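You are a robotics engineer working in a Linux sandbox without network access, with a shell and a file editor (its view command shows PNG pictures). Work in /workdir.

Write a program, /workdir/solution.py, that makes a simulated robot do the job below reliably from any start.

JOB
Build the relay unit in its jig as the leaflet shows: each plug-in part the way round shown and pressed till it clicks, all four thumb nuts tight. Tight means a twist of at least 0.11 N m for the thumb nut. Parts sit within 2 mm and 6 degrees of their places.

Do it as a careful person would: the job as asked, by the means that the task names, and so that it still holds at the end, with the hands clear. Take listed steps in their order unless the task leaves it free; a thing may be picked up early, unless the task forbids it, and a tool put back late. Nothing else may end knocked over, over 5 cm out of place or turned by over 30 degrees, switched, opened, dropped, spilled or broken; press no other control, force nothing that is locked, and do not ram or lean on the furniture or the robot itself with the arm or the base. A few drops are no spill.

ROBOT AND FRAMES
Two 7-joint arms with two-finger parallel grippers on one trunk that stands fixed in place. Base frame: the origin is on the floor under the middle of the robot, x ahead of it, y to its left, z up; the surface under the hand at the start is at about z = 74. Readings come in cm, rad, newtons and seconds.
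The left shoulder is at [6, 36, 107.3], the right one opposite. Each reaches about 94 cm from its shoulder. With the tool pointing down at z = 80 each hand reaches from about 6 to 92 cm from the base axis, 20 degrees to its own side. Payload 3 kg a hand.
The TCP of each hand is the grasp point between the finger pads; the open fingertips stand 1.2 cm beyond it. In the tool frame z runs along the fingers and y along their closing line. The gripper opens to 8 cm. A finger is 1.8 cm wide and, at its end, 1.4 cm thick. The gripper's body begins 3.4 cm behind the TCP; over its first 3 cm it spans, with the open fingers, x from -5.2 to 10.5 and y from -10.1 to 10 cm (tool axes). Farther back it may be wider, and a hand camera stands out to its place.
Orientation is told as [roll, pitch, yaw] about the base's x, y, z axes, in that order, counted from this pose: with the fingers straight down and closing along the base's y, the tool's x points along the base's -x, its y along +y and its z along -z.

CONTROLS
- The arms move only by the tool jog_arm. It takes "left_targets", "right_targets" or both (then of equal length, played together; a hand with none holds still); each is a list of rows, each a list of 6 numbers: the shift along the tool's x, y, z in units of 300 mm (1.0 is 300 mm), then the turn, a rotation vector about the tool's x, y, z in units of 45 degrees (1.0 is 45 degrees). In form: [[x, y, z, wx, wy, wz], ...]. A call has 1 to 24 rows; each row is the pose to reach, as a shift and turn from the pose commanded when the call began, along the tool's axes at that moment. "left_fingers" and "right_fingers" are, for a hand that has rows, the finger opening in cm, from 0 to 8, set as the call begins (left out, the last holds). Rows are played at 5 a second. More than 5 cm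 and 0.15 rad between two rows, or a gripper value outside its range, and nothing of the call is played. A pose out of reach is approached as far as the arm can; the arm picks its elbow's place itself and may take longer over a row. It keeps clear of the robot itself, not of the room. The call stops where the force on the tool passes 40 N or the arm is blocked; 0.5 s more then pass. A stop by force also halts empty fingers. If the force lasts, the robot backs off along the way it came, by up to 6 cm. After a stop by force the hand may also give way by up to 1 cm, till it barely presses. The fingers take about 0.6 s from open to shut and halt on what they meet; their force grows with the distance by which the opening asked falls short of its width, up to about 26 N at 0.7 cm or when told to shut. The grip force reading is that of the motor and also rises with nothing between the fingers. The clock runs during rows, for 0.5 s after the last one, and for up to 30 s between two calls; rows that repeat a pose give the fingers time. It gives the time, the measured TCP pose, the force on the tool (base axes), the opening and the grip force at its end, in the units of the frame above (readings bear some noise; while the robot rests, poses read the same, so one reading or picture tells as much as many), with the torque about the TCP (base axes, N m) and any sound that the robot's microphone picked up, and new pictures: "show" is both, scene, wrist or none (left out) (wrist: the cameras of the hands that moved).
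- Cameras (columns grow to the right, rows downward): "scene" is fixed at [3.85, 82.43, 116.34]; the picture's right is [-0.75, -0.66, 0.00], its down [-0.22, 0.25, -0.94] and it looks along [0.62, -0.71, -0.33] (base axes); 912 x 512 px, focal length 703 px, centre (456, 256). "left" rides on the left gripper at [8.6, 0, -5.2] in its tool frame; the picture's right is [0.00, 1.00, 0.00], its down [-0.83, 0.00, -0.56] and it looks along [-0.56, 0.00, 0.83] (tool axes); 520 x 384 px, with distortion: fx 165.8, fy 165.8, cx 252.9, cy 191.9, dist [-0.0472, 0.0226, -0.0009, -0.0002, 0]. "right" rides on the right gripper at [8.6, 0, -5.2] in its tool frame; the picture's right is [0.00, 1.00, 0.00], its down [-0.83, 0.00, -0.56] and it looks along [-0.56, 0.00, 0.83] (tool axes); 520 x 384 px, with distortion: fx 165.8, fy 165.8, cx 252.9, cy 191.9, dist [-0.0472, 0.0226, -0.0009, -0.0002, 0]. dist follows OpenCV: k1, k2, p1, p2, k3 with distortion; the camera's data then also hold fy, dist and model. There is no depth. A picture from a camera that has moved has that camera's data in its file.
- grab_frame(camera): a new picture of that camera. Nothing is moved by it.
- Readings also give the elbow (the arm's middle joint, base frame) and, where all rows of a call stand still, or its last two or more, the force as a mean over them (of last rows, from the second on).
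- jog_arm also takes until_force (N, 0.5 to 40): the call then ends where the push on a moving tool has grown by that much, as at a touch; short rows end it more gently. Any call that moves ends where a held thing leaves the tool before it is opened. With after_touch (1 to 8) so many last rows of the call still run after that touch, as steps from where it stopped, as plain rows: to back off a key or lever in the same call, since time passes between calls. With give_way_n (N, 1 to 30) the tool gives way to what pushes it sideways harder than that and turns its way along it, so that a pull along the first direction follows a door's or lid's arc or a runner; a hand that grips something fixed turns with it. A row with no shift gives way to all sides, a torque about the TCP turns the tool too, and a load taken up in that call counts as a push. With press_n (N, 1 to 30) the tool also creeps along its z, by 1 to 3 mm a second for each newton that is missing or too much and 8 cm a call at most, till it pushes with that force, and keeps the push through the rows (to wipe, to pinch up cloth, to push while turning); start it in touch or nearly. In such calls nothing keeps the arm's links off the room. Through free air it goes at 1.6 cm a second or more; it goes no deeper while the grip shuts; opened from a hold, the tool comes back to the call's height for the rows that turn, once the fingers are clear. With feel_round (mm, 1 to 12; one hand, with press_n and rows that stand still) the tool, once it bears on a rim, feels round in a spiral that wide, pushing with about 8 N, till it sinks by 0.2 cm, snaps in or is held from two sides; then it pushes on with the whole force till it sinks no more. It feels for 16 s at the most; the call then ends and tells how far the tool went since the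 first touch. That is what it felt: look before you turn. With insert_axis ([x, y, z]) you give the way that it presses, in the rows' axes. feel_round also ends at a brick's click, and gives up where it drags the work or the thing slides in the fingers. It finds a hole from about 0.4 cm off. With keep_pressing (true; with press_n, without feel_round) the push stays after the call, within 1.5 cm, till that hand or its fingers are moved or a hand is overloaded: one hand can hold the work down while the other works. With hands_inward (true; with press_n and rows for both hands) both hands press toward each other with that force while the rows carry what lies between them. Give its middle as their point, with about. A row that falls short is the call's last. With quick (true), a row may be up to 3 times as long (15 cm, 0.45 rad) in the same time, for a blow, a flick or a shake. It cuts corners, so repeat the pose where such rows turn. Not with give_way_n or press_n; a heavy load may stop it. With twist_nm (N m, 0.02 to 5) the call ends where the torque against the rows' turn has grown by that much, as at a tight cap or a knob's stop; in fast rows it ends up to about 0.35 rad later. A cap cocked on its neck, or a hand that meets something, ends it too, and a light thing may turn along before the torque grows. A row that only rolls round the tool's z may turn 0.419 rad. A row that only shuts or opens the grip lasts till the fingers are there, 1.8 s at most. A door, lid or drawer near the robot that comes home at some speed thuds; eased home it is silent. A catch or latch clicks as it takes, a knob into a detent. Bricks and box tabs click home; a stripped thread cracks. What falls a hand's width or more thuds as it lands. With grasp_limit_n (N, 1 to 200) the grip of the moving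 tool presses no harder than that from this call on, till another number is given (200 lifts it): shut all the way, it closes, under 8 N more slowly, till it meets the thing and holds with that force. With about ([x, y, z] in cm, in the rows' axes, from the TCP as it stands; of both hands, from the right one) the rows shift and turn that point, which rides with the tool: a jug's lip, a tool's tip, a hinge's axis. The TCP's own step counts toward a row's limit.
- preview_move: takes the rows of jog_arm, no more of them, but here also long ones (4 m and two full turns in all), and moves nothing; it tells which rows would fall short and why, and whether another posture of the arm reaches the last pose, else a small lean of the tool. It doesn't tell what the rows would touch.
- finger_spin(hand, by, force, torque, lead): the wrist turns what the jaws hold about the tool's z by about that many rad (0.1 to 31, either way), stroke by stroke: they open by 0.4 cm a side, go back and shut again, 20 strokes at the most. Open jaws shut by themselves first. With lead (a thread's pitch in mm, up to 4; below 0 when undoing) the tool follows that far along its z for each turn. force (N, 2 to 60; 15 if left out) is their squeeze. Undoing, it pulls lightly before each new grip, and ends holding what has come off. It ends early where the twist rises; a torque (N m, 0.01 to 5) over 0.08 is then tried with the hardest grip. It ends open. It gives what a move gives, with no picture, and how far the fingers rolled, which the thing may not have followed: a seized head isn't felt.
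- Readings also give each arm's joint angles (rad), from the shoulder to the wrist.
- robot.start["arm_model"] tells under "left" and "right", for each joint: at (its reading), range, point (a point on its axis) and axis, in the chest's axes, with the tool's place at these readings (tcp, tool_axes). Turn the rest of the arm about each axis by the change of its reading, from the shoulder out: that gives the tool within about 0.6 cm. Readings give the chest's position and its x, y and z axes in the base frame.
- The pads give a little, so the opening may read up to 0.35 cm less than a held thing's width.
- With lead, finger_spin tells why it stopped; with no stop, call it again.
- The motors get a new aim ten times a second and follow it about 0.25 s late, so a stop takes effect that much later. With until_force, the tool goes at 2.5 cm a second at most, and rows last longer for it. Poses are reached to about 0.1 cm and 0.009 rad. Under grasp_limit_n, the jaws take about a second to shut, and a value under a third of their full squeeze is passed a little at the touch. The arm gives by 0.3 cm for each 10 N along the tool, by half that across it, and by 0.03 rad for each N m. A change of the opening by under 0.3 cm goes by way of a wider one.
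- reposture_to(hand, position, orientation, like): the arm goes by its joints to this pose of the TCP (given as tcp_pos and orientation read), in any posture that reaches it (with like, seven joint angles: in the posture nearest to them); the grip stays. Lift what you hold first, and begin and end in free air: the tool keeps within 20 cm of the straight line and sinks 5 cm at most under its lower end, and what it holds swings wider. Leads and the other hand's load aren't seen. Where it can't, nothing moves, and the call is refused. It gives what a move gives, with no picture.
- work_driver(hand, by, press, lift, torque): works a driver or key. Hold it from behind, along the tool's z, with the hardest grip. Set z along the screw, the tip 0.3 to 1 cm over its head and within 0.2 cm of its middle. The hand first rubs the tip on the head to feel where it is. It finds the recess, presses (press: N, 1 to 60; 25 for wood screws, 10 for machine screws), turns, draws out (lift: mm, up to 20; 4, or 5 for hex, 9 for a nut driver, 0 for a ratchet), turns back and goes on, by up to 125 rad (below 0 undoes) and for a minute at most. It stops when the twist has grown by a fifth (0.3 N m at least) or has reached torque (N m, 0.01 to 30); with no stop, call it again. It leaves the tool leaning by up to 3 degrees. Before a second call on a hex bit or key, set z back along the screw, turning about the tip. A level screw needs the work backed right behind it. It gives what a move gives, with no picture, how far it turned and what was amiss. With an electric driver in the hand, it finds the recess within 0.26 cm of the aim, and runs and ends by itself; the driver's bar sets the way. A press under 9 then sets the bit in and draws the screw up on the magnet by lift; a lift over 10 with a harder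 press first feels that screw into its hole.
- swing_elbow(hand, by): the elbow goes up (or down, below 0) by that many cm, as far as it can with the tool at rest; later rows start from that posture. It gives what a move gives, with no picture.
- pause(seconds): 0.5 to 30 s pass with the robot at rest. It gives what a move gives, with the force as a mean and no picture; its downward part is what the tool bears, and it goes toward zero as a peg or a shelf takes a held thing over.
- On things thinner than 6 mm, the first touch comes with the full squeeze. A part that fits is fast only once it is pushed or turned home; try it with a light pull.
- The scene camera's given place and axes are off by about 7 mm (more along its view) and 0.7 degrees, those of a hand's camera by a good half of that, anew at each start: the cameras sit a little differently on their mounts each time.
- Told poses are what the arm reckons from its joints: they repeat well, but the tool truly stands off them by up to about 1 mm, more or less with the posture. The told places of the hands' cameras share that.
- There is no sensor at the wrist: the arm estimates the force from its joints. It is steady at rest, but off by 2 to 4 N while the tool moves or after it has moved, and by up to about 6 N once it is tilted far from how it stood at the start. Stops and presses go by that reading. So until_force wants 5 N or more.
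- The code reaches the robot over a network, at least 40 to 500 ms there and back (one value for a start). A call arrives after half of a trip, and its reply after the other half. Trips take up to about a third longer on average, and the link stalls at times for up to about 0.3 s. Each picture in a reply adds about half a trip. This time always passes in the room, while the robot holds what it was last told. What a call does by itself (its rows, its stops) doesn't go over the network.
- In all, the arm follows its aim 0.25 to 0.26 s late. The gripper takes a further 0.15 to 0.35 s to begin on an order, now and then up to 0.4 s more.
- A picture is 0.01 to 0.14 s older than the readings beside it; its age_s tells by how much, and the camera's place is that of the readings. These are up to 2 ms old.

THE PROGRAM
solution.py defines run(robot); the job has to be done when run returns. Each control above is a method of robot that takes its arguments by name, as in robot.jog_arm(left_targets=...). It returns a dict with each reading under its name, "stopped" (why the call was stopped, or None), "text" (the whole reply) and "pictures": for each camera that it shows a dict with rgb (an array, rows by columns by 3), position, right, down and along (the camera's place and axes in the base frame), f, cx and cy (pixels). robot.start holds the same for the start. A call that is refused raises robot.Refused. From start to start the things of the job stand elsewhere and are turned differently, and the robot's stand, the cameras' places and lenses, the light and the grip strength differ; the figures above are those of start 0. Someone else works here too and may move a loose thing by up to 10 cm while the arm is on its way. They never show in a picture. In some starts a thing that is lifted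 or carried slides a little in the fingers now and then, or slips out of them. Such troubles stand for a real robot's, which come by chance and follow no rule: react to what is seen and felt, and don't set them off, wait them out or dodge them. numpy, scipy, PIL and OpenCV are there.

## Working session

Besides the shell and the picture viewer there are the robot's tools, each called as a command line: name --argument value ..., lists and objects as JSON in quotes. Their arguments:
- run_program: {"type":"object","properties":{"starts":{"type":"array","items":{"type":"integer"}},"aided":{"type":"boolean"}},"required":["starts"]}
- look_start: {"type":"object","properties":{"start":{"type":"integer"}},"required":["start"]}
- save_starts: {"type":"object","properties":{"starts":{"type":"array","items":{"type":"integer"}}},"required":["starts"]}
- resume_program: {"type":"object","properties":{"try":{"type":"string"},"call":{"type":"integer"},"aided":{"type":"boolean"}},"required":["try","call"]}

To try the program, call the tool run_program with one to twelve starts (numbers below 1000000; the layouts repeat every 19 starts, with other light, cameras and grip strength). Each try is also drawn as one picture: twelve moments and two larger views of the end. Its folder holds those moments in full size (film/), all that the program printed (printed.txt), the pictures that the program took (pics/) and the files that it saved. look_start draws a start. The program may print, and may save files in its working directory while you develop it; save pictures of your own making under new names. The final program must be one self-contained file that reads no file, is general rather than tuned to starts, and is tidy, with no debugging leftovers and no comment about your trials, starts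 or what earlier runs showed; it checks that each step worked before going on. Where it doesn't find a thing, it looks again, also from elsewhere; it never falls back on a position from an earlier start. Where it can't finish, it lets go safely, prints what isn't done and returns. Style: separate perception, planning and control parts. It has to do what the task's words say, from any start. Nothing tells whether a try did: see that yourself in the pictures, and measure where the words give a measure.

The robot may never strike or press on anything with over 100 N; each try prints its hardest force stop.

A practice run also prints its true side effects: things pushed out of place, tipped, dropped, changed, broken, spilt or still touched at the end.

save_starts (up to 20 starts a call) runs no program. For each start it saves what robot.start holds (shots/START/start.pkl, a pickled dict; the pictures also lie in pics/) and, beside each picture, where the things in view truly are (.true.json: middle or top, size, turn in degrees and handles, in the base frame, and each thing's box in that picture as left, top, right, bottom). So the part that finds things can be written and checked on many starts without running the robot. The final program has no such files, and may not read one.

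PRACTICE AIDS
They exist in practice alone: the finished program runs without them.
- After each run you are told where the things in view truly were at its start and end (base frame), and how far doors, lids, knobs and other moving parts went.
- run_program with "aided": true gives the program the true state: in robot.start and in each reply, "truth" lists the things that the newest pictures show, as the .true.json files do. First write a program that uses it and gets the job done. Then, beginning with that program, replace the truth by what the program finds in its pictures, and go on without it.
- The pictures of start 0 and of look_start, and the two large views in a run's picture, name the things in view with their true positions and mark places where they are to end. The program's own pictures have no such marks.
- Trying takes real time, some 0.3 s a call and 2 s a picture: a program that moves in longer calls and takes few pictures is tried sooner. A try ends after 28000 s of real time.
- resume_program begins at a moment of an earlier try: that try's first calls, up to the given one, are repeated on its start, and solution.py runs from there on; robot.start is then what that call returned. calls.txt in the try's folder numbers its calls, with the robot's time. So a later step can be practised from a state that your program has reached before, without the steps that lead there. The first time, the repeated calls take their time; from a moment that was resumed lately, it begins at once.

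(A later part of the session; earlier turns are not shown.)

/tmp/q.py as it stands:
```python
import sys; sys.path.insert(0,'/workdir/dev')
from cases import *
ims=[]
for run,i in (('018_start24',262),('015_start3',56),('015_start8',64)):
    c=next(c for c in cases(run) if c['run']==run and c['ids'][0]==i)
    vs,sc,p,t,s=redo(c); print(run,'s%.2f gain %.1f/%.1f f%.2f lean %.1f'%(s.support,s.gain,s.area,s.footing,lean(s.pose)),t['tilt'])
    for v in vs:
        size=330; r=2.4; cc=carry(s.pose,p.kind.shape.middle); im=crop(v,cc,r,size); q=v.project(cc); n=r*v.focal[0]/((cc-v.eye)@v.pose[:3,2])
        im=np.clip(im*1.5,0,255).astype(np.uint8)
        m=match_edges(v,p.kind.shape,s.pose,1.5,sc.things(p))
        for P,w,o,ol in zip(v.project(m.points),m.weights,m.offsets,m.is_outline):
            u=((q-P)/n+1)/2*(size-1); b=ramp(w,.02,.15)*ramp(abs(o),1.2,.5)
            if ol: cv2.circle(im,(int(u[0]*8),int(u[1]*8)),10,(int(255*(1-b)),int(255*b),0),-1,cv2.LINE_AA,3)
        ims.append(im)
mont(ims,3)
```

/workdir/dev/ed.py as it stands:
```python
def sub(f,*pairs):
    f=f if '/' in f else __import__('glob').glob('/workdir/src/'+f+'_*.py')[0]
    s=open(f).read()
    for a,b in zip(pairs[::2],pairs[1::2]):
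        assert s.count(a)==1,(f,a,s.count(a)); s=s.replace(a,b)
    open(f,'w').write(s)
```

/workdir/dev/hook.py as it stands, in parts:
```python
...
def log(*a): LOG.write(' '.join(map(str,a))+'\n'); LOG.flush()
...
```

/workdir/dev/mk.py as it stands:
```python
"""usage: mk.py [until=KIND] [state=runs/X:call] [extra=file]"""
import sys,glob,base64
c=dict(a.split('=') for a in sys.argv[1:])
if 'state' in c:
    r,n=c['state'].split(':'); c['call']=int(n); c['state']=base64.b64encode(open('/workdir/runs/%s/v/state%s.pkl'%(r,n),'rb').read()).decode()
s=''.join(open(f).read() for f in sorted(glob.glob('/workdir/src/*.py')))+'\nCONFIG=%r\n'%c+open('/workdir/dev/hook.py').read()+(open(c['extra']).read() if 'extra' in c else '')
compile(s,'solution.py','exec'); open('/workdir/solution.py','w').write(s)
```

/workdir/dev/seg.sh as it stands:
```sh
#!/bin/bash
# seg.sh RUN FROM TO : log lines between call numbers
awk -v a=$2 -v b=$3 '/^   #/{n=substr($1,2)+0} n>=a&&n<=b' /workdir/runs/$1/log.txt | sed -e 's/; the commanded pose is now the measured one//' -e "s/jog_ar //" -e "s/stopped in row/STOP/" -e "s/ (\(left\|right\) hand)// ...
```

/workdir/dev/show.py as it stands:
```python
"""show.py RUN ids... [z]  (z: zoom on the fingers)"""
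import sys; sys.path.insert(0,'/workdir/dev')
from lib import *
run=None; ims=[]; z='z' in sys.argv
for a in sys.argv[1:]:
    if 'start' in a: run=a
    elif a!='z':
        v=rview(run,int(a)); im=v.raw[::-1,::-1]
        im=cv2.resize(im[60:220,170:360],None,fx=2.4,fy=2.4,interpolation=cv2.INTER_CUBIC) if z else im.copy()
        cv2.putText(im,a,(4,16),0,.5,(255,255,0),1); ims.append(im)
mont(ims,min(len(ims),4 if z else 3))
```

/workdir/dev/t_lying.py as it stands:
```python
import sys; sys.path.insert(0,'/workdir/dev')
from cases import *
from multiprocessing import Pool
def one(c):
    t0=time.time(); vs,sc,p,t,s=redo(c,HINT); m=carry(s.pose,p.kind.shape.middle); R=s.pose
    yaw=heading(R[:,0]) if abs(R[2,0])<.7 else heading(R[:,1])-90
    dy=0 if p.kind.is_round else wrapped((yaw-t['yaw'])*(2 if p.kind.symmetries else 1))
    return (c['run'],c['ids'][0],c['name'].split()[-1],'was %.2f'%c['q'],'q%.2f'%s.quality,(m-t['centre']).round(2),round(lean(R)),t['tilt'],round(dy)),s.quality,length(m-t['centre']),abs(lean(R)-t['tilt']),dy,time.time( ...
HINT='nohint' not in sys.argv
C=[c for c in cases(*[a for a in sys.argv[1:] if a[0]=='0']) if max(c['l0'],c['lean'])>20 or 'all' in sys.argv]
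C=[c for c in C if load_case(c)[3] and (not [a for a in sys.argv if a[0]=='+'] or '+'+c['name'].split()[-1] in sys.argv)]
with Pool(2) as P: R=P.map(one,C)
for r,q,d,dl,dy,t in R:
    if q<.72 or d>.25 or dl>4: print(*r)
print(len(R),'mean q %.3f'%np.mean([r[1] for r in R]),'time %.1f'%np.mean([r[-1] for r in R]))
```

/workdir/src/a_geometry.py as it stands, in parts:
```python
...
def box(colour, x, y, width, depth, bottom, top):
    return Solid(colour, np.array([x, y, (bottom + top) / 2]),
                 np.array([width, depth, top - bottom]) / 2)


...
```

View /tmp/a.png

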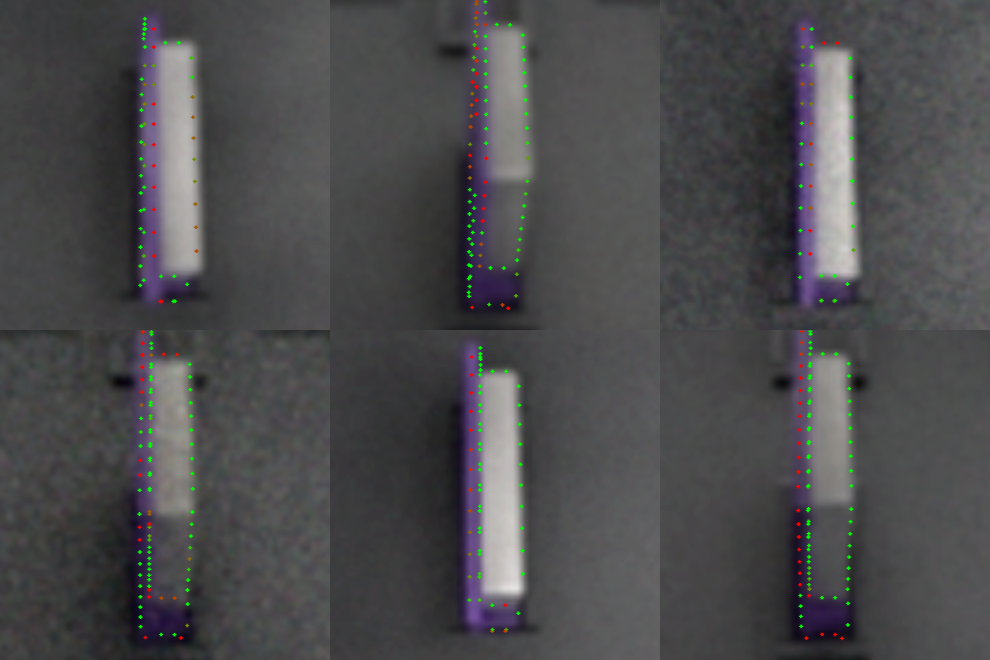

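```bash
cd /workdir && python3 - <<'EOF'
import sys; sys.path.insert(0,'/workdir/dev')
from ed import sub
sub('b',"box('purple', -0.275, 0, 0.12, 3.38, 0.6, 3.48), box('purple', 0.06, 0, 0.55, 3.38, 0.6, 1.09)","box('purple', -0.26, 0, 0.18, 3.38, 0.6, 3.46), box('purple', 0.09, 0, 0.52, 3.38, 0.6, 1.09)","box('grey', 0.055, 0, 0.54, 2.77, 1.09, 3.17)","box('grey', 0.095, 0, 0.53, 2.77, 1.09, 3.15)")
EOF
python3 /tmp/q.py; python3 dev/t_lying.py 016 +card | tail -8; python3 dev/mk.py drop=0.55 nospin=1 plates=1 cap=3000
```

```text
018_start24 s0.84 gain 3.2/7.4 f1.00 lean 0.1 0
015_start3 s0.86 gain 2.7/6.4 f1.00 lean 0.0 0
015_start8 s0.89 gain 2.4/6.3 f1.00 lean 0.0 0
016_start10 87 card was -0.02 q0.31 [-0.15 -0.16  0.73] 19 90 -119
45 mean q 0.886 time 1.8
```

run_program --starts '[21,25,26,29,30,31,32,33]' --aided true

```text
start 21: the program ran to its end; ended at 3298 s after 1503 calls; force stops 0; side effects: none; picture: runs/019_start21/film.png
truly, at the start (base frame, cm): main board middle [69.5, 29.0, 75.5], turned -22.0 degrees; long spacer middle [56.2, -25.1, 76.0], turned 25.0 degrees; long spacer middle [37.2, -36.2, 76.0], turned 109.0 degrees; long spacer middle [77.1, -45.8, 76.0], turned -37.0 degrees; long spacer middle [41.9, -48.6, 76.0], turned 166.0 degrees; guard cover middle [66.4, -35.3, 76.0], turned -90.0 degrees; plug-in relay middle [36.7, 7.7, 75.5], turned -175.0 degrees; plug-in relay middle [42.6, 0.5, 75.5], turned -179.0 degrees; plug-in relay middle [71.1, -8.8, 75.5], turned 76.0 degrees; plug-in relay middle [81.3, 15.1, 75.5], turned 33.0 degrees; red fuse middle [35.4, 13.1, 75.3], turned -86.0 degrees; yellow fuse middle [51.6, -12.8, 75.3], turned 7.0 degrees; logic card middle [55.8, 12.6, 76.2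], turned -90.0 degrees; power converter middle [42.0, -6.0, 75.3], turned 162.0 degrees; terminal plug middle [51.1, -2.6, 75.3], turned -152.0 degrees; terminal plug middle [37.2, 29.1, 75.2], turned -159.0 degrees
truly, at the end (base frame, cm): main board middle [60.3, -11.1, 77.5], turned -90.0 degrees; long spacer middle [64.9, -18.1, 78.2], turned 61.0 degrees; long spacer middle [55.7, -18.9, 78.2], turned 105.0 degrees; long spacer middle [55.7, -3.2, 78.2], turned 147.0 degrees; guard cover middle [60.3, -11.0, 81.2], turned -90.0 degrees; plug-in relay middle [63.4, -15.6, 78.0], turned -90.0 degrees; plug-in relay middle [63.4, -6.6, 78.0], turned -90.0 degrees; plug-in relay middle [63.4, -9.6, 78.0], turned -90.0 degrees; plug-in relay middle [63.4, -12.6, 78.0], turned -91.0 degrees; red fuse middle [59.5, -7.4, 77.8], turned -91.0 degrees; yellow fuse middle [59.5, -4.7, 77.9], turned 91.0 degrees; logic card middle [59.5, -14.7, 78.2], turned -90.0 degrees; power converter middle [59.5, -17.6, 77.9], turned -90.0 degrees; terminal plug middle [55.9, -7.9, 77.7], turned -90.0 degrees; terminal plug middle [55.9, -14.3, 77.7], turned -90.0 degrees; thumb nut middle [55.7, -18.8, 81.5], turned 63.0 degrees
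The relay unit is built.

start 25: the program ran to its end; ended at 1690 s after 957 calls; force stops 0; side effects: none; picture: runs/019_start25/film.png
truly, at the start (base frame, cm): main board middle [79.7, 28.2, 76.4], turned 168.0 degrees; long spacer middle [54.7, -25.6, 76.5], turned -161.0 degrees; long spacer middle [73.8, -41.6, 76.0], turned 128.0 degrees; long spacer middle [73.0, 1.1, 76.0], turned 48.0 degrees; long spacer middle [50.6, -23.2, 76.5], turned -127.0 degrees; guard cover middle [67.1, -26.8, 76.0], turned -96.0 degrees; plug-in relay middle [45.5, 7.7, 75.5], turned -114.0 degrees; plug-in relay middle [72.8, 7.6, 75.5], turned -152.0 degrees; plug-in relay middle [56.0, 36.7, 74.6], turned 71.0 degrees; plug-in relay middle [64.8, 40.9, 75.5], turned 172.0 degrees; red fuse middle [40.5, 31.7, 75.3], turned 103.0 degrees; yellow fuse middle [30.5, 11.7, 75.3], turned 29.0 degrees; logic card middle [55.8, 22.6, 76.2], turned -90.0 degrees; power converter middle [33.3, 5.0, 75.3], turned 15.0 degrees; terminal plug middle [59.9, 19.6, 75.7], turned 14.0 degrees; terminal plug middle [39.3, -11.9, 75.2], turned -30.0 degrees
truly, at the end (base frame, cm): main board middle [60.3, -1.0, 77.5], turned -90.0 degrees; long spacer middle [64.9, -8.0, 78.2], turned -24.0 degrees; long spacer middle [55.6, -8.8, 78.2], turned -111.0 degrees; long spacer middle [55.7, 6.8, 78.2], turned -142.0 degrees; guard cover middle [60.3, -0.9, 81.2], turned -90.0 degrees; plug-in relay middle [63.4, -2.5, 78.0], turned -90.0 degrees; plug-in relay middle [63.4, 3.5, 78.0], turned -90.0 degrees; plug-in relay middle [63.4, 0.5, 78.0], turned -90.0 degrees; plug-in relay middle [63.4, -5.5, 78.0], turned -90.0 degrees; red fuse middle [59.5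, 2.7, 77.8], turned -91.0 degrees; yellow fuse middle [59.5, 5.4, 77.8], turned 90.0 degrees; logic card middle [59.5, -4.6, 78.2], turned -90.0 degrees; power converter middle [59.5, -7.5, 77.8], turned -91.0 degrees; terminal plug middle [55.9, -4.2, 77.7], turned -90.0 degrees; terminal plug middle [55.9, 2.2, 77.7], turned -90.0 degrees; thumb nut middle [64.9, 6.1, 81.5], turned 153.0 degrees
The relay unit is built.

start 26: the program ran to its end; ended at 868 s after 504 calls; force stops 0; side effects: none; picture: runs/019_start26/film.png
truly, at the start (base frame, cm): main board middle [84.3, 18.1, 76.2], turned 158.0 degrees; long spacer middle [74.3, 1.8, 76.0], turned 64.0 degrees; long spacer middle [43.0, -8.5, 76.0], turned 167.0 degrees; long spacer middle [64.7, -17.9, 76.0], turned -172.0 degrees; long spacer middle [54.3, -19.0, 76.0], turned -97.0 degrees; guard cover middle [67.5, -30.8, 76.0], turned -96.0 degrees; plug-in relay middle [43.4, 17.8, 75.5], turned -158.0 degrees; plug-in relay middle [61.4, 33.4, 75.5], turned -179.0 degrees; plug-in relay middle [71.8, -3.9, 75.5], turned -43.0 degrees; plug-in relay middle [51.9, 30.7, 75.5], turned -94.0 degrees; red fuse middle [69.8, 10.6, 75.3], turned 49.0 degrees; yellow fuse middle [72.4, -9.4, 75.3], turned -136.0 degrees; logic card middle [55.8, 17.6, 76.2], turned -90.0 degrees; power converter middle [31.4, 22.1, 75.3], turned -125.0 degrees; terminal plug middle [48.3, -9.9, 75.2], turned -140.0 degrees; terminal plug middle [46.4, 7.2, 75.2], turned 95.0 degrees
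truly, at the end (base frame, cm): main board middle [60.4, -5.9, 77.5], turned -90.0 degrees; long spacer middle [74.3, 1.8, 76.0], turned 64.0 degrees; long spacer middle [43.0, -8.5, 76.0], turned 167.0 degrees; long spacer middle [64.7, -17.9, 76.0], turned -172.0 degrees; long spacer middle [54.3, -19.0, 76.0], turned -97.0 degrees; guard cover middle [67.5, -30.8, 76.0], turned -96.0 degrees; plug-in relay middle [63.5, -1.4, 78.0], turned -90.0 degrees; plug-in relay middle [63.5, -4.4, 78.0], turned -90.0 degrees; plug-in relay middle [63.5, -10.4, 78.0], turned -90.0 degrees; plug-in relay middle [63.5, -7.4, 78.0], turned -90.0 degrees; red fuse middle [59.6, -2.2, 77.8], turned 90.0 degrees; yellow fuse middle [59.6, 0.5, 77.8], turned -90.0 degrees; logic card middle [60.1, -9.9, 78.4], turned -48.0 degrees; power converter middle [59.6, -12.4, 77.8], turned -90.0 degrees; terminal plug middle [48.3, -9.9, 75.2], turned -140.0 degrees; terminal plug middle [46.4, 7.2, 75.2], turned 95.0 degrees
Stopped: a logic card could not be fitted. Not fitted: 1 x logic card, 2 x terminal plug, 4 x spacer, 1 x guard cover, 4 x thumb nut.

start 29: the program ran to its end; ended at 2116 s after 1105 calls; force stops 0; side effects: none; picture: runs/019_start29/film.png
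truly, at the start (base frame, cm): main board middle [74.6, 26.9, 76.4], turned -170.0 degrees; long spacer middle [64.6, -28.2, 76.0], turned 137.0 degrees; long spacer middle [55.3, -34.5, 76.0], turned -51.0 degrees; long spacer middle [71.0, -2.7, 76.0], turned 20.0 degrees; long spacer middle [75.3, -19.6, 76.0], turned 88.0 degrees; guard cover middle [65.3, -15.8, 76.0], turned 92.0 degrees; plug-in relay middle [47.0, 13.6, 75.5], turned -76.0 degrees; plug-in relay middle [61.5, 45.0, 75.5], turned -180.0 degrees; plug-in relay middle [72.4, 6.4, 75.5], turned 110.0 degrees; plug-in relay middle [34.7, 21.5, 75.5], turned 13.0 degrees; red fuse middle [58.3, 25.1, 75.8], turned 85.0 degrees; yellow fuse middle [51.4, 12.1, 75.3], turned -139.0 degrees; logic card middle [55.8, 27.6, 76.2], turned -90.0 degrees; power converter middle [50.5, 3.0, 75.3], turned -131.0 degrees; terminal plug middle [70.6, 14.8, 75.2], turned 176.0 degrees; terminal plug middle [39.1, 40.7, 75.2], turned -95.0 degrees
truly, at the end (base frame, cm): main board middle [60.3, 4.0, 77.5], turned -90.0 degrees; long spacer middle [64.9, -3.1, 78.2], turned -151.0 degrees; long spacer middle [55.7, -3.8, 78.2], turned -102.0 degrees; long spacer middle [64.9, 11.1, 78.2], turned 74.0 degrees; long spacer middle [55.7, 11.8, 78.2], turned 90.0 degrees; guard cover middle [60.3, 3.9, 81.2], turned -90.0 degrees; plug-in relay middle [63.4, 2.5, 78.0], turned -90.0 degrees; plug-in relay middle [63.4, 5.5, 78.0], turned -90.0 degrees; plug-in relay middle [63.4, -0.5, 78.0], turned -90.0 degrees; plug-in relay middle [63.4, 8.5, 78.0], turned -90.0 degrees; red fuse middle [59.5, 7.7, 77.8], turned -90.0 degrees; yellow fuse middle [59.5, 10.4, 77.8], turned -90.0 degrees; logic card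 middle [59.5, 0.4, 78.2], turned -90.0 degrees; power converter middle [59.5, -2.5, 77.8], turned -90.0 degrees; terminal plug middle [55.9, 7.2, 77.7], turned -90.0 degrees; terminal plug middle [55.9, 0.8, 77.7], turned -90.0 degrees
The relay unit is built.

start 30: the program ran to its end; ended at 2216 s after 1211 calls; force stops 0; side effects: none; picture: runs/019_start30/film.png
truly, at the start (base frame, cm): main board middle [69.4, 26.0, 76.5], turned 50.0 degrees; long spacer middle [62.8, -18.3, 74.7], turned -91.0 degrees; long spacer middle [44.0, -47.2, 76.0], turned 93.0 degrees; long spacer middle [45.3, -42.8, 76.0], turned 112.0 degrees; long spacer middle [66.6, -19.6, 76.0], turned -178.0 degrees; guard cover middle [66.8, -32.0, 76.0], turned -90.0 degrees; plug-in relay middle [53.8, 20.7, 76.0], turned 107.0 degrees; plug-in relay middle [69.7, -12.7, 75.5], turned -178.0 degrees; plug-in relay middle [47.3, 3.8, 75.5], turned 54.0 degrees; plug-in relay middle [48.5, -1.1, 75.5], turned -84.0 degrees; red fuse middle [73.2, -3.5, 75.3], turned -155.0 degrees; yellow fuse middle [43.2, 9.5, 75.3], turned -65.0 degrees; logic card middle [55.8, 17.6, 76.2], turned -90.0 degrees; power converter middle [72.4, 1.5, 75.3], turned 142.0 degrees; terminal plug middle [37.9, 6.7, 75.2], turned 56.0 degrees; terminal plug middle [46.3, -9.4, 75.2], turned -130.0 degrees
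truly, at the end (base frame, cm): main board middle [60.3, -6.0, 77.5], turned -90.0 degrees; long spacer middle [55.7, -13.8, 78.2], turned -9.0 degrees; long spacer middle [55.7, 1.8, 78.2], turned 49.0 degrees; long spacer middle [64.9, -13.0, 78.2], turned 143.0 degrees; long spacer middle [64.9, 1.1, 78.2], turned 179.0 degrees; guard cover middle [60.3, -5.9, 81.2], turned -90.0 degrees; plug-in relay middle [63.4, -7.5, 78.0], turned -90.0 degrees; plug-in relay middle [63.5, -1.5, 78.0], turned -90.0 degrees; plug-in relay middle [63.4, -4.5, 78.0], turned -90.0 degrees; plug-in relay middle [63.4, -10.5, 78.0], turned -90.0 degrees; red fuse middle [59.6, -2.3, 77.8], turned -90.0 degrees; yellow fuse middle [59.6, 0.4, 77.8], turned -90.0 degrees; logic card middle [59.5, -9.6, 78.2], turned -90.0 degrees; power converter middle [59.5, -12.5, 77.8], turned -90.0 degrees; terminal plug middle [55.9, -9.2, 77.7], turned -90.0 degrees; terminal plug middle [56.0, -2.8, 77.7], turned -90.0 degrees
The relay unit is built.

start 31: the program ran to its end; ended at 1161 s after 708 calls; force stops 0; side effects: none; picture: runs/019_start31/film.png
truly, at the start (base frame, cm): main board middle [85.5, 17.2, 76.1], turned 15.0 degrees; long spacer middle [61.8, -35.3, 76.0], turned -67.0 degrees; long spacer middle [44.7, -5.3, 76.0], turned -125.0 degrees; long spacer middle [71.7, -31.1, 76.0], turned -114.0 degrees; long spacer middle [47.7, -1.0, 76.0], turned 105.0 degrees; guard cover middle [36.4, -29.0, 75.0], turned -88.0 degrees; plug-in relay middle [52.8, 8.2, 75.5], turned 56.0 degrees; plug-in relay middle [40.3, 1.3, 75.5], turned 162.0 degrees; plug-in relay middle [77.1, 33.6, 75.5], turned -84.0 degrees; plug-in relay middle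 [72.6, 8.4, 75.5], turned -22.0 degrees; red fuse middle [42.8, 12.3, 75.3], turned 165.0 degrees; yellow fuse middle [51.3, -11.3, 75.3], turned -41.0 degrees; logic card middle [55.8, 17.6, 76.2], turned -90.0 degrees; power converter middle [47.3, 5.1, 75.3], turned -139.0 degrees; terminal plug middle [34.9, -1.5, 75.2], turned 76.0 degrees; terminal plug middle [60.6, 8.6, 74.7], turned -23.0 degrees
truly, at the end (base frame, cm): main board middle [88.1, 9.8, 75.5], turned 26.0 degrees; long spacer middle [61.8, -35.3, 76.0], turned -67.0 degrees; long spacer middle [44.7, -5.3, 76.0], turned -125.0 degrees; long spacer middle [71.7, -31.1, 76.0], turned -114.0 degrees; long spacer middle [47.7, -1.0, 76.0], turned 105.0 degrees; guard cover middle [36.4, -29.0, 75.0], turned -88.0 degrees; plug-in relay middle [52.8, 8.2, 75.5], turned 56.0 degrees; plug-in relay middle [40.3, 1.3, 75.5], turned 162.0 degrees; plug-in relay middle [77.1, 33.6, 75.5], turned -84.0 degrees; plug-in relay middle [72.6, 8.4, 75.5], turned -22.0 degrees; red fuse middle [42.8, 12.3, 75.3], turned 165.0 degrees; yellow fuse middle [51.3, -11.3, 75.3], turned -41.0 degrees; logic card middle [55.8, 17.6, 76.2], turned -90.0 degrees; power converter middle [47.3, 5.1, 75.3], turned -139.0 degrees; terminal plug middle [34.9, -1.5, 75.2], turned 76.0 degrees; terminal plug middle [60.6, 8.6, 74.7], turned -23.0 degrees
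Stopped: a main board could not be fitted. Not fitted: 1 x main board, 4 x relay, 1 x yellow fuse, 1 x red fuse, 1 x power converter, 1 x logic card, 2 x terminal plug, 4 x spacer, 1 x guard cover, 4 x thumb nut.

start 32: the program ran to its end; ended at 1784 s after 1043 calls; force stops 0; side effects: none; picture: runs/019_start32/film.png
truly, at the start (base frame, cm): main board middle [90.0, 34.7, 76.2], turned 107.0 degrees; long spacer middle [59.0, 6.2, 76.0], turned 12.0 degrees; long spacer middle [58.5, -12.1, 76.0], turned 52.0 degrees; long spacer middle [84.2, -25.0, 76.0], turned -63.0 degrees; long spacer middle [65.6, -24.0, 76.5], turned 97.0 degrees; guard cover middle [75.4, -30.7, 76.0], turned 88.0 degrees; plug-in relay middle [63.5, 19.4, 76.0], turned -90.0 degrees; plug-in relay middle [76.8, 39.9, 75.5], turned 99.0 degrees; plug-in relay middle [69.3, 18.2, 76.0], turned -176.0 degrees; plug-in relay middle [80.9, -1.1, 75.5], turned 45.0 degrees; red fuse middle [55.8, 15.8, 74.4], turned 39.0 degrees; yellow fuse middle [51.3, 3.3, 75.3], turned -131.0 degrees; logic card middle [65.8, 22.6, 76.2], turned -90.0 degrees; power converter middle [72.3, 39.5, 75.3], turned 154.0 degrees; terminal plug middle [78.8, 15.8, 75.2], turned -86.0 degrees; terminal plug middle [53.0, 24.0, 75.2], turned -12.0 degrees
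truly, at the end (base frame, cm): main board middle [70.4, -1.1, 77.5], turned -90.0 degrees; long spacer middle [65.8, -8.9, 78.2], turned 34.0 degrees; long spacer middle [74.9, -8.0, 78.2], turned -108.0 degrees; long spacer middle [74.9, 6.2, 78.2], turned 9.0 degrees; long spacer middle [65.7, 6.8, 78.2], turned -6.0 degrees; guard cover middle [70.4, -1.0, 81.2], turned -90.0 degrees; plug-in relay middle [73.5, 3.4, 78.0], turned -90.0 degrees; plug-in relay middle [73.5, 0.4, 78.0], turned -90.0 degrees; plug-in relay middle [73.5, -2.6, 78.0], turned -90.0 degrees; plug-in relay middle [73.5, -5.6, 78.0], turned -90.0 degrees; red fuse middle [69.6, 2.6, 77.8], turned 90.0 degrees; yellow fuse middle [69.6, 5.3, 77.9], turned -90.0 degrees; logic card middle [69.6, -4.7, 78.2], turned -90.0 degrees; power converter middle [69.6, -7.6, 77.8], turned -90.0 degrees; terminal plug middle [66.0, 2.1, 77.7], turned -90.0 degrees; terminal plug middle [66.0, -4.3, 77.7], turned -90.0 degrees
The relay unit is built.

start 33: the program ran to its end; ended at 2745 s after 1401 calls; force stops 0; side effects: none; picture: runs/019_start33/film.png
truly, at the start (base frame, cm): main board middle [77.1, 30.4, 76.5], turned -105.0 degrees; long spacer middle [73.4, -9.6, 76.0], turned 53.0 degrees; long spacer middle [49.3, -2.7, 76.0], turned 164.0 degrees; long spacer middle [42.8, -35.7, 76.0], turned -175.0 degrees; long spacer middle [42.1, -9.6, 76.0], turned -41.0 degrees; guard cover middle [67.1, -27.7, 76.0], turned 96.0 degrees; plug-in relay middle [65.6, 20.0, 75.7], turned 108.0 degrees; plug-in relay middle [53.4, 39.8, 75.5], turned 77.0 degrees; plug-in relay middle [61.9, 42.0, 75.5], turned 33.0 degrees; plug-in relay middle [45.8, 7.0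, 75.5], turned 138.0 degrees; red fuse middle [41.0, 8.8, 75.3], turned 125.0 degrees; yellow fuse middle [74.3, 4.9, 75.3], turned -170.0 degrees; logic card middle [55.8, 22.6, 76.2], turned -90.0 degrees; power converter middle [37.6, -4.2, 75.3], turned 160.0 degrees; terminal plug middle [58.1, 32.3, 75.7], turned 95.0 degrees; terminal plug middle [34.5, 9.7, 75.2], turned -4.0 degrees
truly, at the end (base frame, cm): main board middle [60.4, -1.0, 77.5], turned -90.0 degrees; long spacer middle [64.9, 6.1, 78.2], turned 128.0 degrees; long spacer middle [55.7, -8.8, 78.2], turned -139.0 degrees; long spacer middle [55.8, 6.8, 78.2], turned 146.0 degrees; long spacer middle [65.0, -8.1, 78.2], turned 3.0 degrees; guard cover middle [60.4, -1.0, 81.2], turned -90.0 degrees; plug-in relay middle [63.5, 3.5, 78.0], turned -90.0 degrees; plug-in relay middle [63.5, -5.5, 78.0], turned -90.0 degrees; plug-in relay middle [63.5, -2.5, 78.0], turned -90.0 degrees; plug-in relay middle [63.5, 0.5, 78.0], turned -90.0 degrees; red fuse middle [59.6, 2.7, 77.8], turned 90.0 degrees; yellow fuse middle [59.6, 5.4, 77.8], turned 89.0 degrees; logic card middle [59.6, -4.6, 78.2], turned -90.0 degrees; power converter middle [59.6, -7.5, 77.8], turned -90.0 degrees; terminal plug middle [56.0, -4.2, 77.7], turned -90.0 degrees; terminal plug middle [56.0, 2.2, 77.7], turned -90.0 degrees
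The relay unit is built.
```

```bash
cd /workdir; cat > dev/bad.sh <<'EOF'
#!/bin/bash
# bad.sh RUNPREFIX [maxlines] : moves that had a setback other than a test drop
for d in /workdir/runs/$1*; do r=$(basename $d); echo "-- $r $(grep -c DROP $d/log.txt) drops"; python3 /workdir/dev/brief.py $r | sed -e 's/ DROP.*test drop\./ DROP/' -e 's/ !relay unit is built.//' | grep -E '!|F|NONE|D- D- D- D-|(board|cover).*DROP' | cut -c1-170 | head -${2:-14}; done
EOF
bash dev/bad.sh 019
```

```text
-- 019_start21 11 drops
#49 l:board(69.5,29.0,75.4)L0>seat d1.5 w2.4 0/0 v15q.82L0 DROP
#67 D17 v20q.83L5 l:card(55.8,12.6,76.1)L0>L0 d1.5 w0.7 0/0 v23q.09L171 !longer where it was.
#92 D- D- D31 v34q.49L90 l:card(55.3,14.3,75.9)L100>L90 d1.5 w3.6 0/44 v37q.45L90 !longer where it was.
#346 r:relay(53.9,-16.1,76.6)L108>L90 d1.1 w5.2 16/32 v85q.17L92 !longer where it was.
#362 D89 v92q.64L108 r:fuse(51.6,-12.8,75.3)L0>L0 d0.9 w0.8 0/0 22s v95q.47L92 v97q.38L88 !longer where it was.
#696 D162 v165q.57L90 r:conve(59.4,-14.6,77.9)L90>L90 d1.1 w2.9 0/0 v168q.43L90 !longer where it was.
#728 D172 v175q.34L90 r:conve(62.5,-11.0,78.2)L78>L90 d0.6 w4.0 0/12 v178q.24L95 !longer where it was.
#805 l:conve(44.3,-8.0,74.8)L90>L0 d0.8 w2.6 33/57 v193q.03L90 !otherwise than it seemed.
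#1291 D292 v295q1.06L17 r:nut(41.6,-30.8,74.7)L0>seat d0.9 w2.0 0/0 v298q1.19L0 !longer where it was.
#1380 l:nut(53.6,-16.6,75.8)L18>L0 d0.6 w2.0 33/48 v314q0.91L23 !longer where it was.
-- 019_start25 7 drops
#182 l:relay(38.3,-1.0,74.7)L90>L0 d0.6 w2.9 30/60 v43q.01L90 !otherwise than it seemed.
#195 r:relay(38.4,-1.0,74.7)L90>L0 d0.6 w2.9 30/60 v47q.02L90 !something beside the relay.
#760 r:cover(67.1,-26.8,76.1)L0>seat d1.5 w1.1 0/0 v167q.91L0 DROP
-- 019_start26 3 drops
#49 l:board(84.3,18.1,76.2)L4>seat d1.2 w2.4 16/20 v15q0.78L4 !longer where it was.
#419 D90 v93q.86L47 NONE 15s !it can be taken.
#441 D96 v99q.85L47 NONE 11s !it can be taken.
#461 D102 v105q.85L47 NONE 18s !it can be taken.
#481 D108 v111q.86L47 NONE 18s !it can be taken. !4 x thumb nut.
-- 019_start29 8 drops
#49 l:board(74.6,27.0,76.3)L6>seat d1.5 w2.4 6/0 v15q.85L6 DROP
#73 D- D- D- D- D- D- D37 v40q.87L22 l:board(69.2,18.4,79.5)L22>seat d1.5 w2.4 22/0 v43q.84L22
#488 l:conve(41.4,4.1,74.8)L90>L0 d0.8 w2.6 33/57 v113q.02L90 !beside the power converter.
-- 019_start30 8 drops
#195 l:fuse(43.3,9.4,75.3)L0>seat d1.5 w0.8 0/0 v44q.93L0 !thing left the tool
#312 l:fuse(38.4,-6.0,74.5)L90>L0 d0.4 w2.9 30/60 v69q.92L90 !thing left the tool
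#580 l:card(38.4,-6.0,75.7)L90>L0 d1.5 w0.7 33/57 v123q.76L90 !otherwise than it seemed.
#787 l:space(62.8,-18.4,74.8)L96>L90 d0.6 w4.0 0/6 v166q.63L90 !squarely on the spacer.
-- 019_start31 1 drops
#49 l:board(85.5,17.2,76.1)L4>seat d1.5 w2.4 16/20 v15q.60L4 SEATEDF !longer where it was.
#63 D19 v22q.79L0 l:board(87.5,10.6,75.5)L0>L0 d1.2 w2.4 36/36 v25q.74L0 !finds no free way.
#113 l:board(87.5,10.7,75.4)L0>L0 d0.9 w2.4 36/36 v28q.67L0 v30q.72L0 !finds no free way.
#156 l:board(87.5,10.6,75.4)L0>L0 d1.2 w2.4 36/36 v35q.76L0 DROP[([87.5,10.6,75.5],0)] !finds no free way.
#180 D37 v40q.79L0 l:board(87.5,10.5,75.5)L0>L0 d0.9 w2.4 36/36 v43q.68L0 v45q.72L0 !finds no free way.
#231 l:board(87.4,10.5,75.4)L0>L0 d1.5 w2.9 24/24 v50q.77L0 !finds no free way.
#251 NONE 60s !it can be taken.
#251 D53 v56q.80L0 l:board(87.6,10.2,75.5)L0>seat d1.2 w2.4 30/30 v59q.74L0 !finds no free way.
#299 l:board(87.5,10.2,75.5)L0>L0 d0.9 w2.4 24/24 v62q.76L0 !finds no free way.
#323 l:board(87.5,10.0,75.4)L0>L0 d0.8 w2.4 48/48 v65q.74L0 !finds no free way.
#352 l:board(87.7,10.1,75.4)L0>L0 d1.1 w2.4 40/40 v68q.69L0 v70q.75L0 !finds no free way.
#385 l:board(87.7,10.0,75.5)L0>L0 d1.5 w2.9 40/40 30s v75q.77L0 !finds no free way.
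#406 NONE 71s !it can be taken.
#406 D78 v81q.79L0 l:board(88.0,9.9,75.5)L0>L0 d0.9 w2.4 36/36 v84q.75L0 !finds no free way.
-- 019_start32 8 drops
#49 l:board(90.0,34.7,76.2)L4>L0 d1.2 w2.4 17/18 v15q.80L4 DROP
#681 r:cover(75.4,-30.7,76.0)L0>seat d1.5 w4.3 0/0 v146q.83L0 SEATEDF
#826 D176 v179q.86L0 l:nut(63.4,-4.5,75.4)L0>L0 d0.4 w2.0 24/24 v182q.97L0 SEATEDF !longer where it was.
#855 D184 v187q.87L0 l:nut(63.4,-4.5,75.4)L0>L0 d0.4 w2.0 24/24 v190q.96L0 SEATEDF !longer where it was.
#886 D192 v195q.86L0 l:nut(63.4,-4.5,75.4)L0>L0 d0.4 w2.0 24/24 v198q.95L0 SEATEDF !longer where it was.
#918 D200 v203q.87L0 r:nut(63.4,-4.5,75.5)L0>L0 d0.8 w2.0 24/24 v206q.96L0 SEATEDF !longer where it was.
-- 019_start33 10 drops
#49 l:board(77.1,30.4,76.4)L0>seat d1.5 w2.4 0/0 v15q.83L0 DROP
#67 D- D- D- D- !right hand fell short.
#469 D- D- D- D- D- D- D- D- D- D- D- D- D142 v149q.94L90 l:card(28.1,0.0,74.4)L90>L90 d0.6 w3.0 0/0 v152q.92L90
#659 r:card(38.4,-1.1,74.4)L90>L0 d0.4 w3.3 30/60 v157q.36L113 !longer where it was.
#1017 l:space(41.3,-1.1,74.6)L90>L0 d0.4 w1.2 48/42 v235q.97L90 !otherwise than it seemed.
#1098 r:cover(67.1,-27.8,76.0)L0>seat d1.5 w4.3 0/0 v254q.89L0 DROP
#1250 D285 v288q.82L92 r:nut(64.9,-8.1,81.9)L180>L106 d0.8 w2.0 48/26 v291q.85L180 !thing left the tool
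```

```bash
cd /workdir && bash dev/seg.sh 019_start31 49 113 200 | grep -v "^ #.* 24 \|discover" | cut -c1-190 | head -50; grep -h "SEATED False" runs/019*/log.txt; python3 dev/show.py 019_start31 15 16 19 22 25 26
```

```text
 #51 t112 r 15 [38.0 -57.99 102.01] F [1.0 1.2 -0.5] Mz -0.21 w 8.01 0.2 
 #53 t117 l 22 {left_fingers: 3.76} [85.64 23.06 84.54] F [0.2 0.1 -0.6] Mz 0.01 w 3.82 0.0 
 #56 t119 l 7 {left_fingers: 3.76} [81.8 22.07 87.59] F [2.0 -0.2 -0.2] Mz 0.09 w 3.82 0.1 
 #59 t122 l 7 {left_fingers: 3.76} [87.68 17.43 89.86] F [2.3 0.3 -1.0] Mz -0.02 w 3.82 0.1 
 #62 t124 l 9 {left_fingers: 3.76} [84.41 16.56 80.74] F [-0.1 0.0 -0.2] Mz -0.07 w 3.82 0.0 
 confirm v [15 16 17 18] q0.60 s0.60 [-0.01 -0.05 -0.06 0.4 -0.27 0.15] [85.54 17.17 76.03] lean 4 mark 0.00
 SEATED False [18] s0.18 [ 0.01 -0. -0.02 -1.12 0.31 -0.43]
!! Setback: the main board is no longer where it was.
== main board after call 63 t 124 real 255
 #65 t129 l 10 {left_fingers: 8.0} [82.51 15.4 86.2] F [-1.8 -0.3 -1.6] Mz -0.05 w 8.01 0.0 
 #68 t133 l 15 {left_fingers: 8.0} [81.13 19.71 85.6] F [1.2 -1.2 -0.8] Mz -0.05 w 8.01 0.2 
 #71 t138 l 23 {left_fingers: 8.0} [86.06 17.44 86.71] F [0.4 0.1 1.2] Mz -0.08 w 8.01 0.1 
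 #75 t146 l 1 {left_fingers: 8.0} [83.18 11.43 87.56] F [0.1 0.0 0.8] Mz -0.22 w 8.01 0.0 
 #78 t149 l 9 {left_fingers: 8.0} [82.32 13.66 86.84] F [0.7 -1.1 1.5] Mz 0.02 w 8.01 0.0 
 #81 t152 l 11 {left_fingers: 8.0} [84.98 17.54 85.99] F [2.6 0.0 1.6] Mz -0.1 w 8.01 0.0 
 confirm v [22 23 24] q0.79 s0.79 [-0.02 -0.03 -0. -0.39 -0.07 -0.03] [87.45 10.63 75.49] lean 0 mark 0.00
 PLAN left main board [87.45 10.63 75.49] lean 0 -> (STAGE array([32.33 23.99]) 0) cost 5.7 depth 1.20 w 2.36 tilts [36 36] 2s
 #85 t163 l 8 {left_fingers: 3.76} [83.94 18.0 78.45] F [3.2 -0.2 1.1] Mz -0.3 w 3.72 0.0 
 #88 t166 l 7 {left_fingers: 3.76} [86.36 12.92 79.61] F [3.0 -1.4 1.7] Mz -0.08 w 3.72 0.0 
 confirm v [25 26] q0.74 s0.74 [ 0.03 -0. -0.04 0.32 -0.08 0.1 ] [87.48 10.64 75.45] lean 0 mark 0.00
 #90 t168 l 2 {left_fingers: 3.76} [86.8 12.16 78.45] F [2.8 -3.0 -0.2] Mz -0.12 w 3.72 0.2 
 #91 t170 l 7 {until_force: 8} [87.23 11.15 76.95] F [2.4 -1.3 1.7] Mz -0.37 w 3.72 0.1 
 #92 t171 l 1 {left_fingers: 0.0} [87.21 11.15 76.93] F [1.8 -0.5 1.7] Mz -0.32 w 2.37 44.8 
 #93 t173 l 5 [87.22 11.19 80.46] F [1.9 -1.6 0.3] Mz -0.27 w 2.37 44.8 
 #94 t174 swing_ l 0 {by: 20} [87.22 11.19 80.45] F [2.0 -2.3 1.0] Mz -0.23 w 2.37 45.3 left hand out of reach approached as far as the arm can: row 1
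 #95 t175 l 1 {left_fingers: 0.0} [87.22 11.19 80.45] F [1.9 -1.1 1.5] Mz -0.25 w 2.37 45.1 
 #96 t176 l 5 [87.24 11.14 83.92] F [2.4 -1.1 -2.2] Mz -0.3 w 2.37 44.9 
 #97 t177 swing_ l 0 {by: 20} [87.25 11.14 83.92] F [3.2 -2.2 -1.3] Mz -0.33 w 2.37 45.3 left hand out of reach approached as far as the arm can: row 1
 #98 t178 l 1 {left_fingers: 0.0} [87.25 11.14 83.92] F [3.2 -2.1 -0.1] Mz -0.31 w 2.37 44.5 
 #99 t179 swing_ l 0 {by: 20} [87.25 11.14 83.92] F [2.9 -2.2 -0.5] Mz -0.31 w 2.37 45.7 left hand out of reach approached as far as the arm can: row 1
 #100 t180 l 1 {left_fingers: 0.0} [87.25 11.14 83.92] F [3.0 -1.3 -0.9] Mz -0.35 w 2.37 45.1 
 #101 t181 swing_ l 0 {by: 20} [87.25 11.14 83.92] F [3.1 -1.9 -0.7] Mz -0.31 w 2.37 45.4 left hand out of reach approached as far as the arm can: row 1
 #102 t182 l 1 {left_fingers: 0.0} [87.25 11.14 83.92] F [3.1 -2.2 -0.9] Mz -0.3 w 2.37 45.1 
 #103 t183 swing_ l 0 {by: 20} [87.25 11.14 83.92] F [3.1 -2.2 -1.1] Mz -0.28 w 2.37 44.8 left hand out of reach approached as far as the arm can: row 1
 #104 t184 l 1 {left_fingers: 0.0} [87.25 11.14 83.92] F [2.6 -3.1 -0.8] Mz -0.25 w 2.37 45.1 
 #105 t185 swing_ l 0 {by: 20} [87.25 11.14 83.92] F [3.0 -3.0 -1.1] Mz -0.27 w 2.37 44.4 left hand out of reach approached as far as the arm can: row 1
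 #106 t186 l 1 {left_fingers: 0.0} [87.25 11.14 83.92] F [3.1 -3.7 -1.0] Mz -0.27 w 2.37 45.4 
 #108 t188 l 9 [87.25 11.19 79.44] F [3.5 -0.9 -1.0] Mz -0.25 w 2.37 45.2 
 inhand v27 s0.72 [-0.01 -0. -0.02 0.19 0.18 0.03] origin moved [ 0. -0.01 -0.01]
 #110 t190 l 3 [87.2 11.17 77.54] F [1.6 -2.0 -0.6] Mz -0.13 w 2.37 45.2 
 #111 t192 l 9 {until_force: 5} [87.31 11.2 76.92] F [3.7 -2.4 0.6] Mz -0.19 w 2.37 45.2 STOP 9: the force on the tool changed by as much as was asked; the commanded pose now lies on the row
 #112 t194 l 1 {left_fingers: 2.82} [87.26 11.16 76.93] F [0.6 -1.9 0.1] Mz -0.14 w 2.86 0.0 
 #113 t196 l 6 [86.44 12.9 79.49] F [3.9 -1.2 2.1] Mz -0.5 w 2.86 0.1 
!! Setback: the left hand finds no free way.
== main board after call 113 t 196 real 317
 PLAN left main board [87.55 10.68 75.42] lean 0 -> (STAGE array([32.33 23.99]) 0) cost 6.6 depth 0.90 w 2.36 tilts [36 36] 2s
  SEATED False [18] s0.18 [ 0.01 -0.   -0.02 -1.12  0.31 -0.43]
  SEATED False [150] s0.76 [ 0.08 -0.08 -0.08 -0.76  0.8  -0.48]
  SEATED False [183] s0.00 [0. 0. 0. 0. 0. 0.]
  SEATED False [191] s0.00 [0. 0. 0. 0. 0. 0.]
  SEATED False [199] s0.00 [0. 0. 0. 0. 0. 0.]
  SEATED False [207] s0.00 [0. 0. 0. 0. 0. 0.]
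```

View /tmp/a.png

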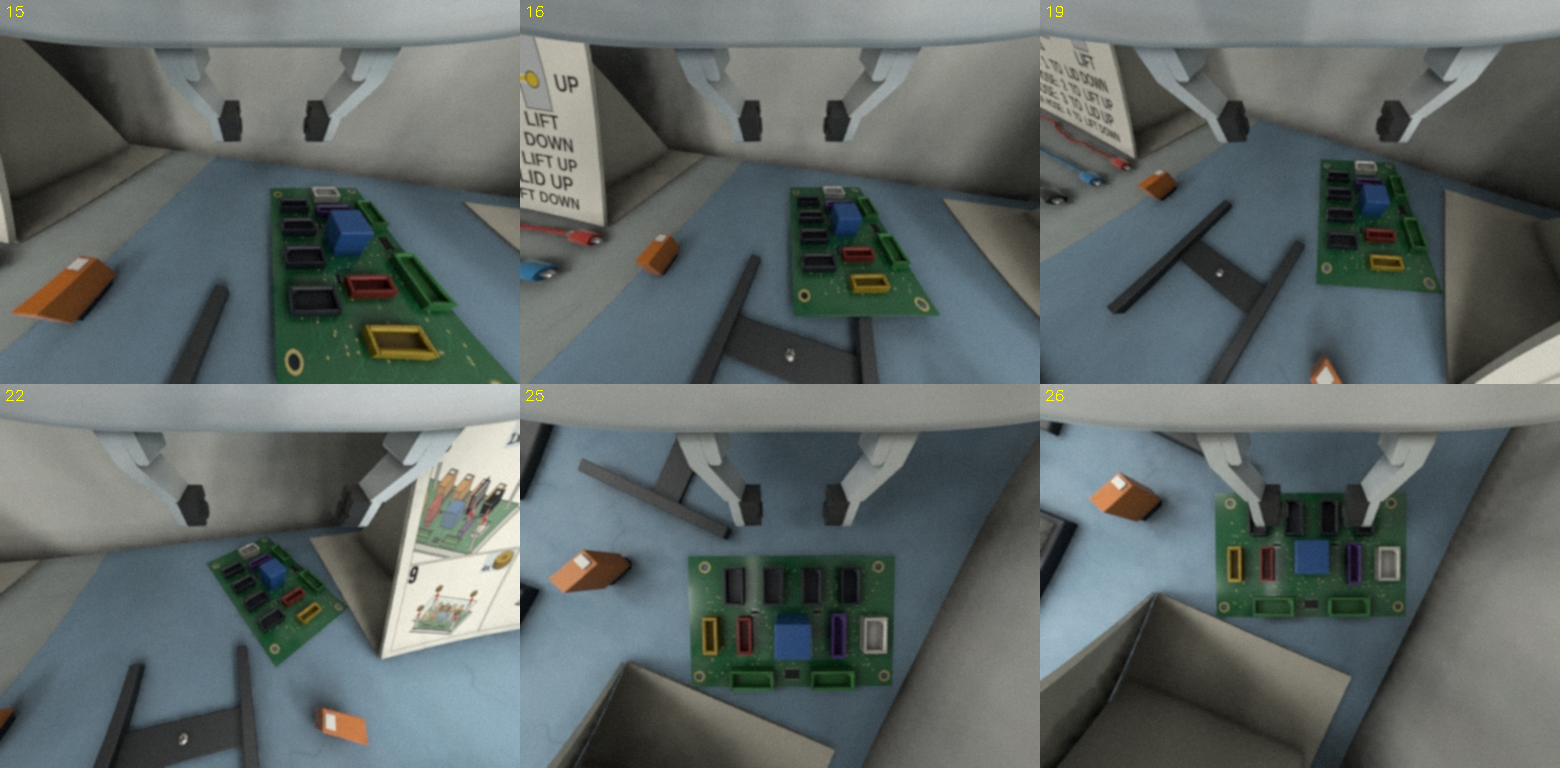

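```bash
cd /workdir && f(){ bash dev/seg.sh $1 $2 $3 165 | grep -B$4 -m1 "^!!"; echo; }; f 019_start25 183 196 2; f 019_start25 197 222 4;  f 019_start29 489 515 4; f 019_start30 313 345 5; f 018_start19 434 460 4; f 019_start30 581 600 1; f 019_start33 1018 1040 1; f 019_start33 100 135 4; python3 dev/show.py 019_start26 93 94 95
```

```text
 #194 t353 l 7 {left_fingers: 4.26} [39.49 -3.06 78.05] F [0.7 2.6 1.7] Mz 0.14 w 4.21 0.1 
 confirm v [43 44 45 46] q1.01 s1.01 [ 0.04 0.04 0.08 0. 1.81 179.99] [38.42 -1.03 74.65] lean 90 mark 0.92
!! Setback: the relay lies otherwise than it seemed.

 confirm v [47 48 49 50] q1.02 s1.02 [-0. 0.09 0.05 0.04 0.03 0.01] [38.38 -1.11 74.65] lean 90 mark 0.93
 #212 t386 r 2 {right_fingers: 4.26} [39.22 -2.48 76.65] F [1.8 -1.4 1.1] Mz 0.14 w 4.23 0.0 
 #213 t388 r 4 {until_force: 8} [39.28 -2.4 76.52] F [1.9 -1.9 0.4] Mz 0.16 w 4.23 0.0 STOP 3: the force on the tool changed by as much as was asked; the commanded p
 #214 t389 r 3 [39.43 -3.13 77.92] F [0.9 -2.0 0.4] Mz -0.05 w 4.23 0.0 
!! Setback: the fingers met something beside the relay.

 confirm v [113 114 115 116] q1.02 s1.02 [ 0.05 -0.03 0.28 -0.97 0.09 0. ] [41.5 3.86 74.79] lean 90 mark 1.22
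 #504 t936 l 2 {left_fingers: 4.05} [42.42 2.3 77.14] F [-0.9 -1.3 -1.3] Mz -0.02 w 4.0 0.1 
 #505 t938 l 5 {until_force: 8} [42.32 2.42 76.87] F [0.0 -1.4 -1.4] Mz 0.06 w 4.0 0.0 STOP 4: the force on the tool changed by as much as was asked; the commanded p
 #506 t939 l 3 [42.79 1.67 78.29] F [1.5 -0.2 -4.0] Mz 0.11 w 4.0 0.0 
!! Setback: the fingers met something beside the power converter.

 #326 t590 l 4 {until_force: 8} [39.69 -6.77 75.7] F [0.1 -2.0 2.8] Mz -0.14 w 4.28 0.1 
 #327 t592 l 1 {left_fingers: 0.0} [39.69 -6.78 75.71] F [0.3 -0.5 2.4] Mz -0.1 w 2.76 34.9 
 #328 t594 l 5 [39.67 -6.8 79.23] F [-0.6 -1.5 1.4] Mz -0.03 w 2.76 34.8 
 #330 t599 l 24 [41.33 -4.29 79.21] F [0.2 -2.3 1.8] Mz -0.05 w 0.0 27.3 STOP 24: the held thing left the tool 
 #331 t600 l 1 {left_fingers: 0.0} [41.33 -4.29 79.22] F [0.6 -2.6 1.7] Mz -0.11 w 0.0 26.3 
!! Setback: STOP 24: the held thing left the tool.

 #448 t799 l 1 {left_fingers: 0.0} [49.41 7.5 75.67] F [1.9 -0.4 0.7] Mz -0.19 w 2.75 43.2 
 #449 t800 l 5 [49.4 7.52 79.19] F [1.5 0.5 -0.2] Mz -0.22 w 2.75 42.9 
 #451 t804 l 22 [49.09 6.57 81.97] F [1.5 0.4 -1.4] Mz 0.04 w 0.0 29.8 STOP 12: the held thing left the tool 
 #452 t805 l 1 {left_fingers: 0.0} [49.16 6.68 81.95] F [1.3 1.3 -0.6] Mz 0.09 w 0.0 30.7 
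!! Setback: STOP 12: the held thing left the tool.

 confirm v [123 124 125 126] q0.76 s0.76 [ 1.64 1.44 0.52 -5.04 -5.21 89.89] [37.38 -7.13 74.28] lean 90 mark 0.00
!! Setback: the logic card lies otherwise than it seemed.

 confirm v [235 236 237 238] q0.97 s0.97 [ 0.01 0.15 -0.02 15.3 0.03 0. ] [40.93 -0.87 74.55] lean 90 mark 0.00
!! Setback: the spacer lies otherwise than it seemed.

 #106 t242 r 13 {right_fingers: 8.0} [64.03 -0.39 88.27] F [0.6 -0.7 -0.3] Mz -0.01 w 8.0 0.0 
 #109 t248 r 21 {right_fingers: 8.0} [60.5 -1.62 88.87] F [0.8 0.7 0.2] Mz 0.08 w 8.0 0.0 
 discover [26 27 28] [] missing [main board]
 #112 t261 r 24 {right_fingers: 8.0} [61.95 -1.16 83.0] F [-2.0 -2.8 18.5] Mz 0.05 w 7.94 0.0 
!! Setback: the right hand fell short.
```

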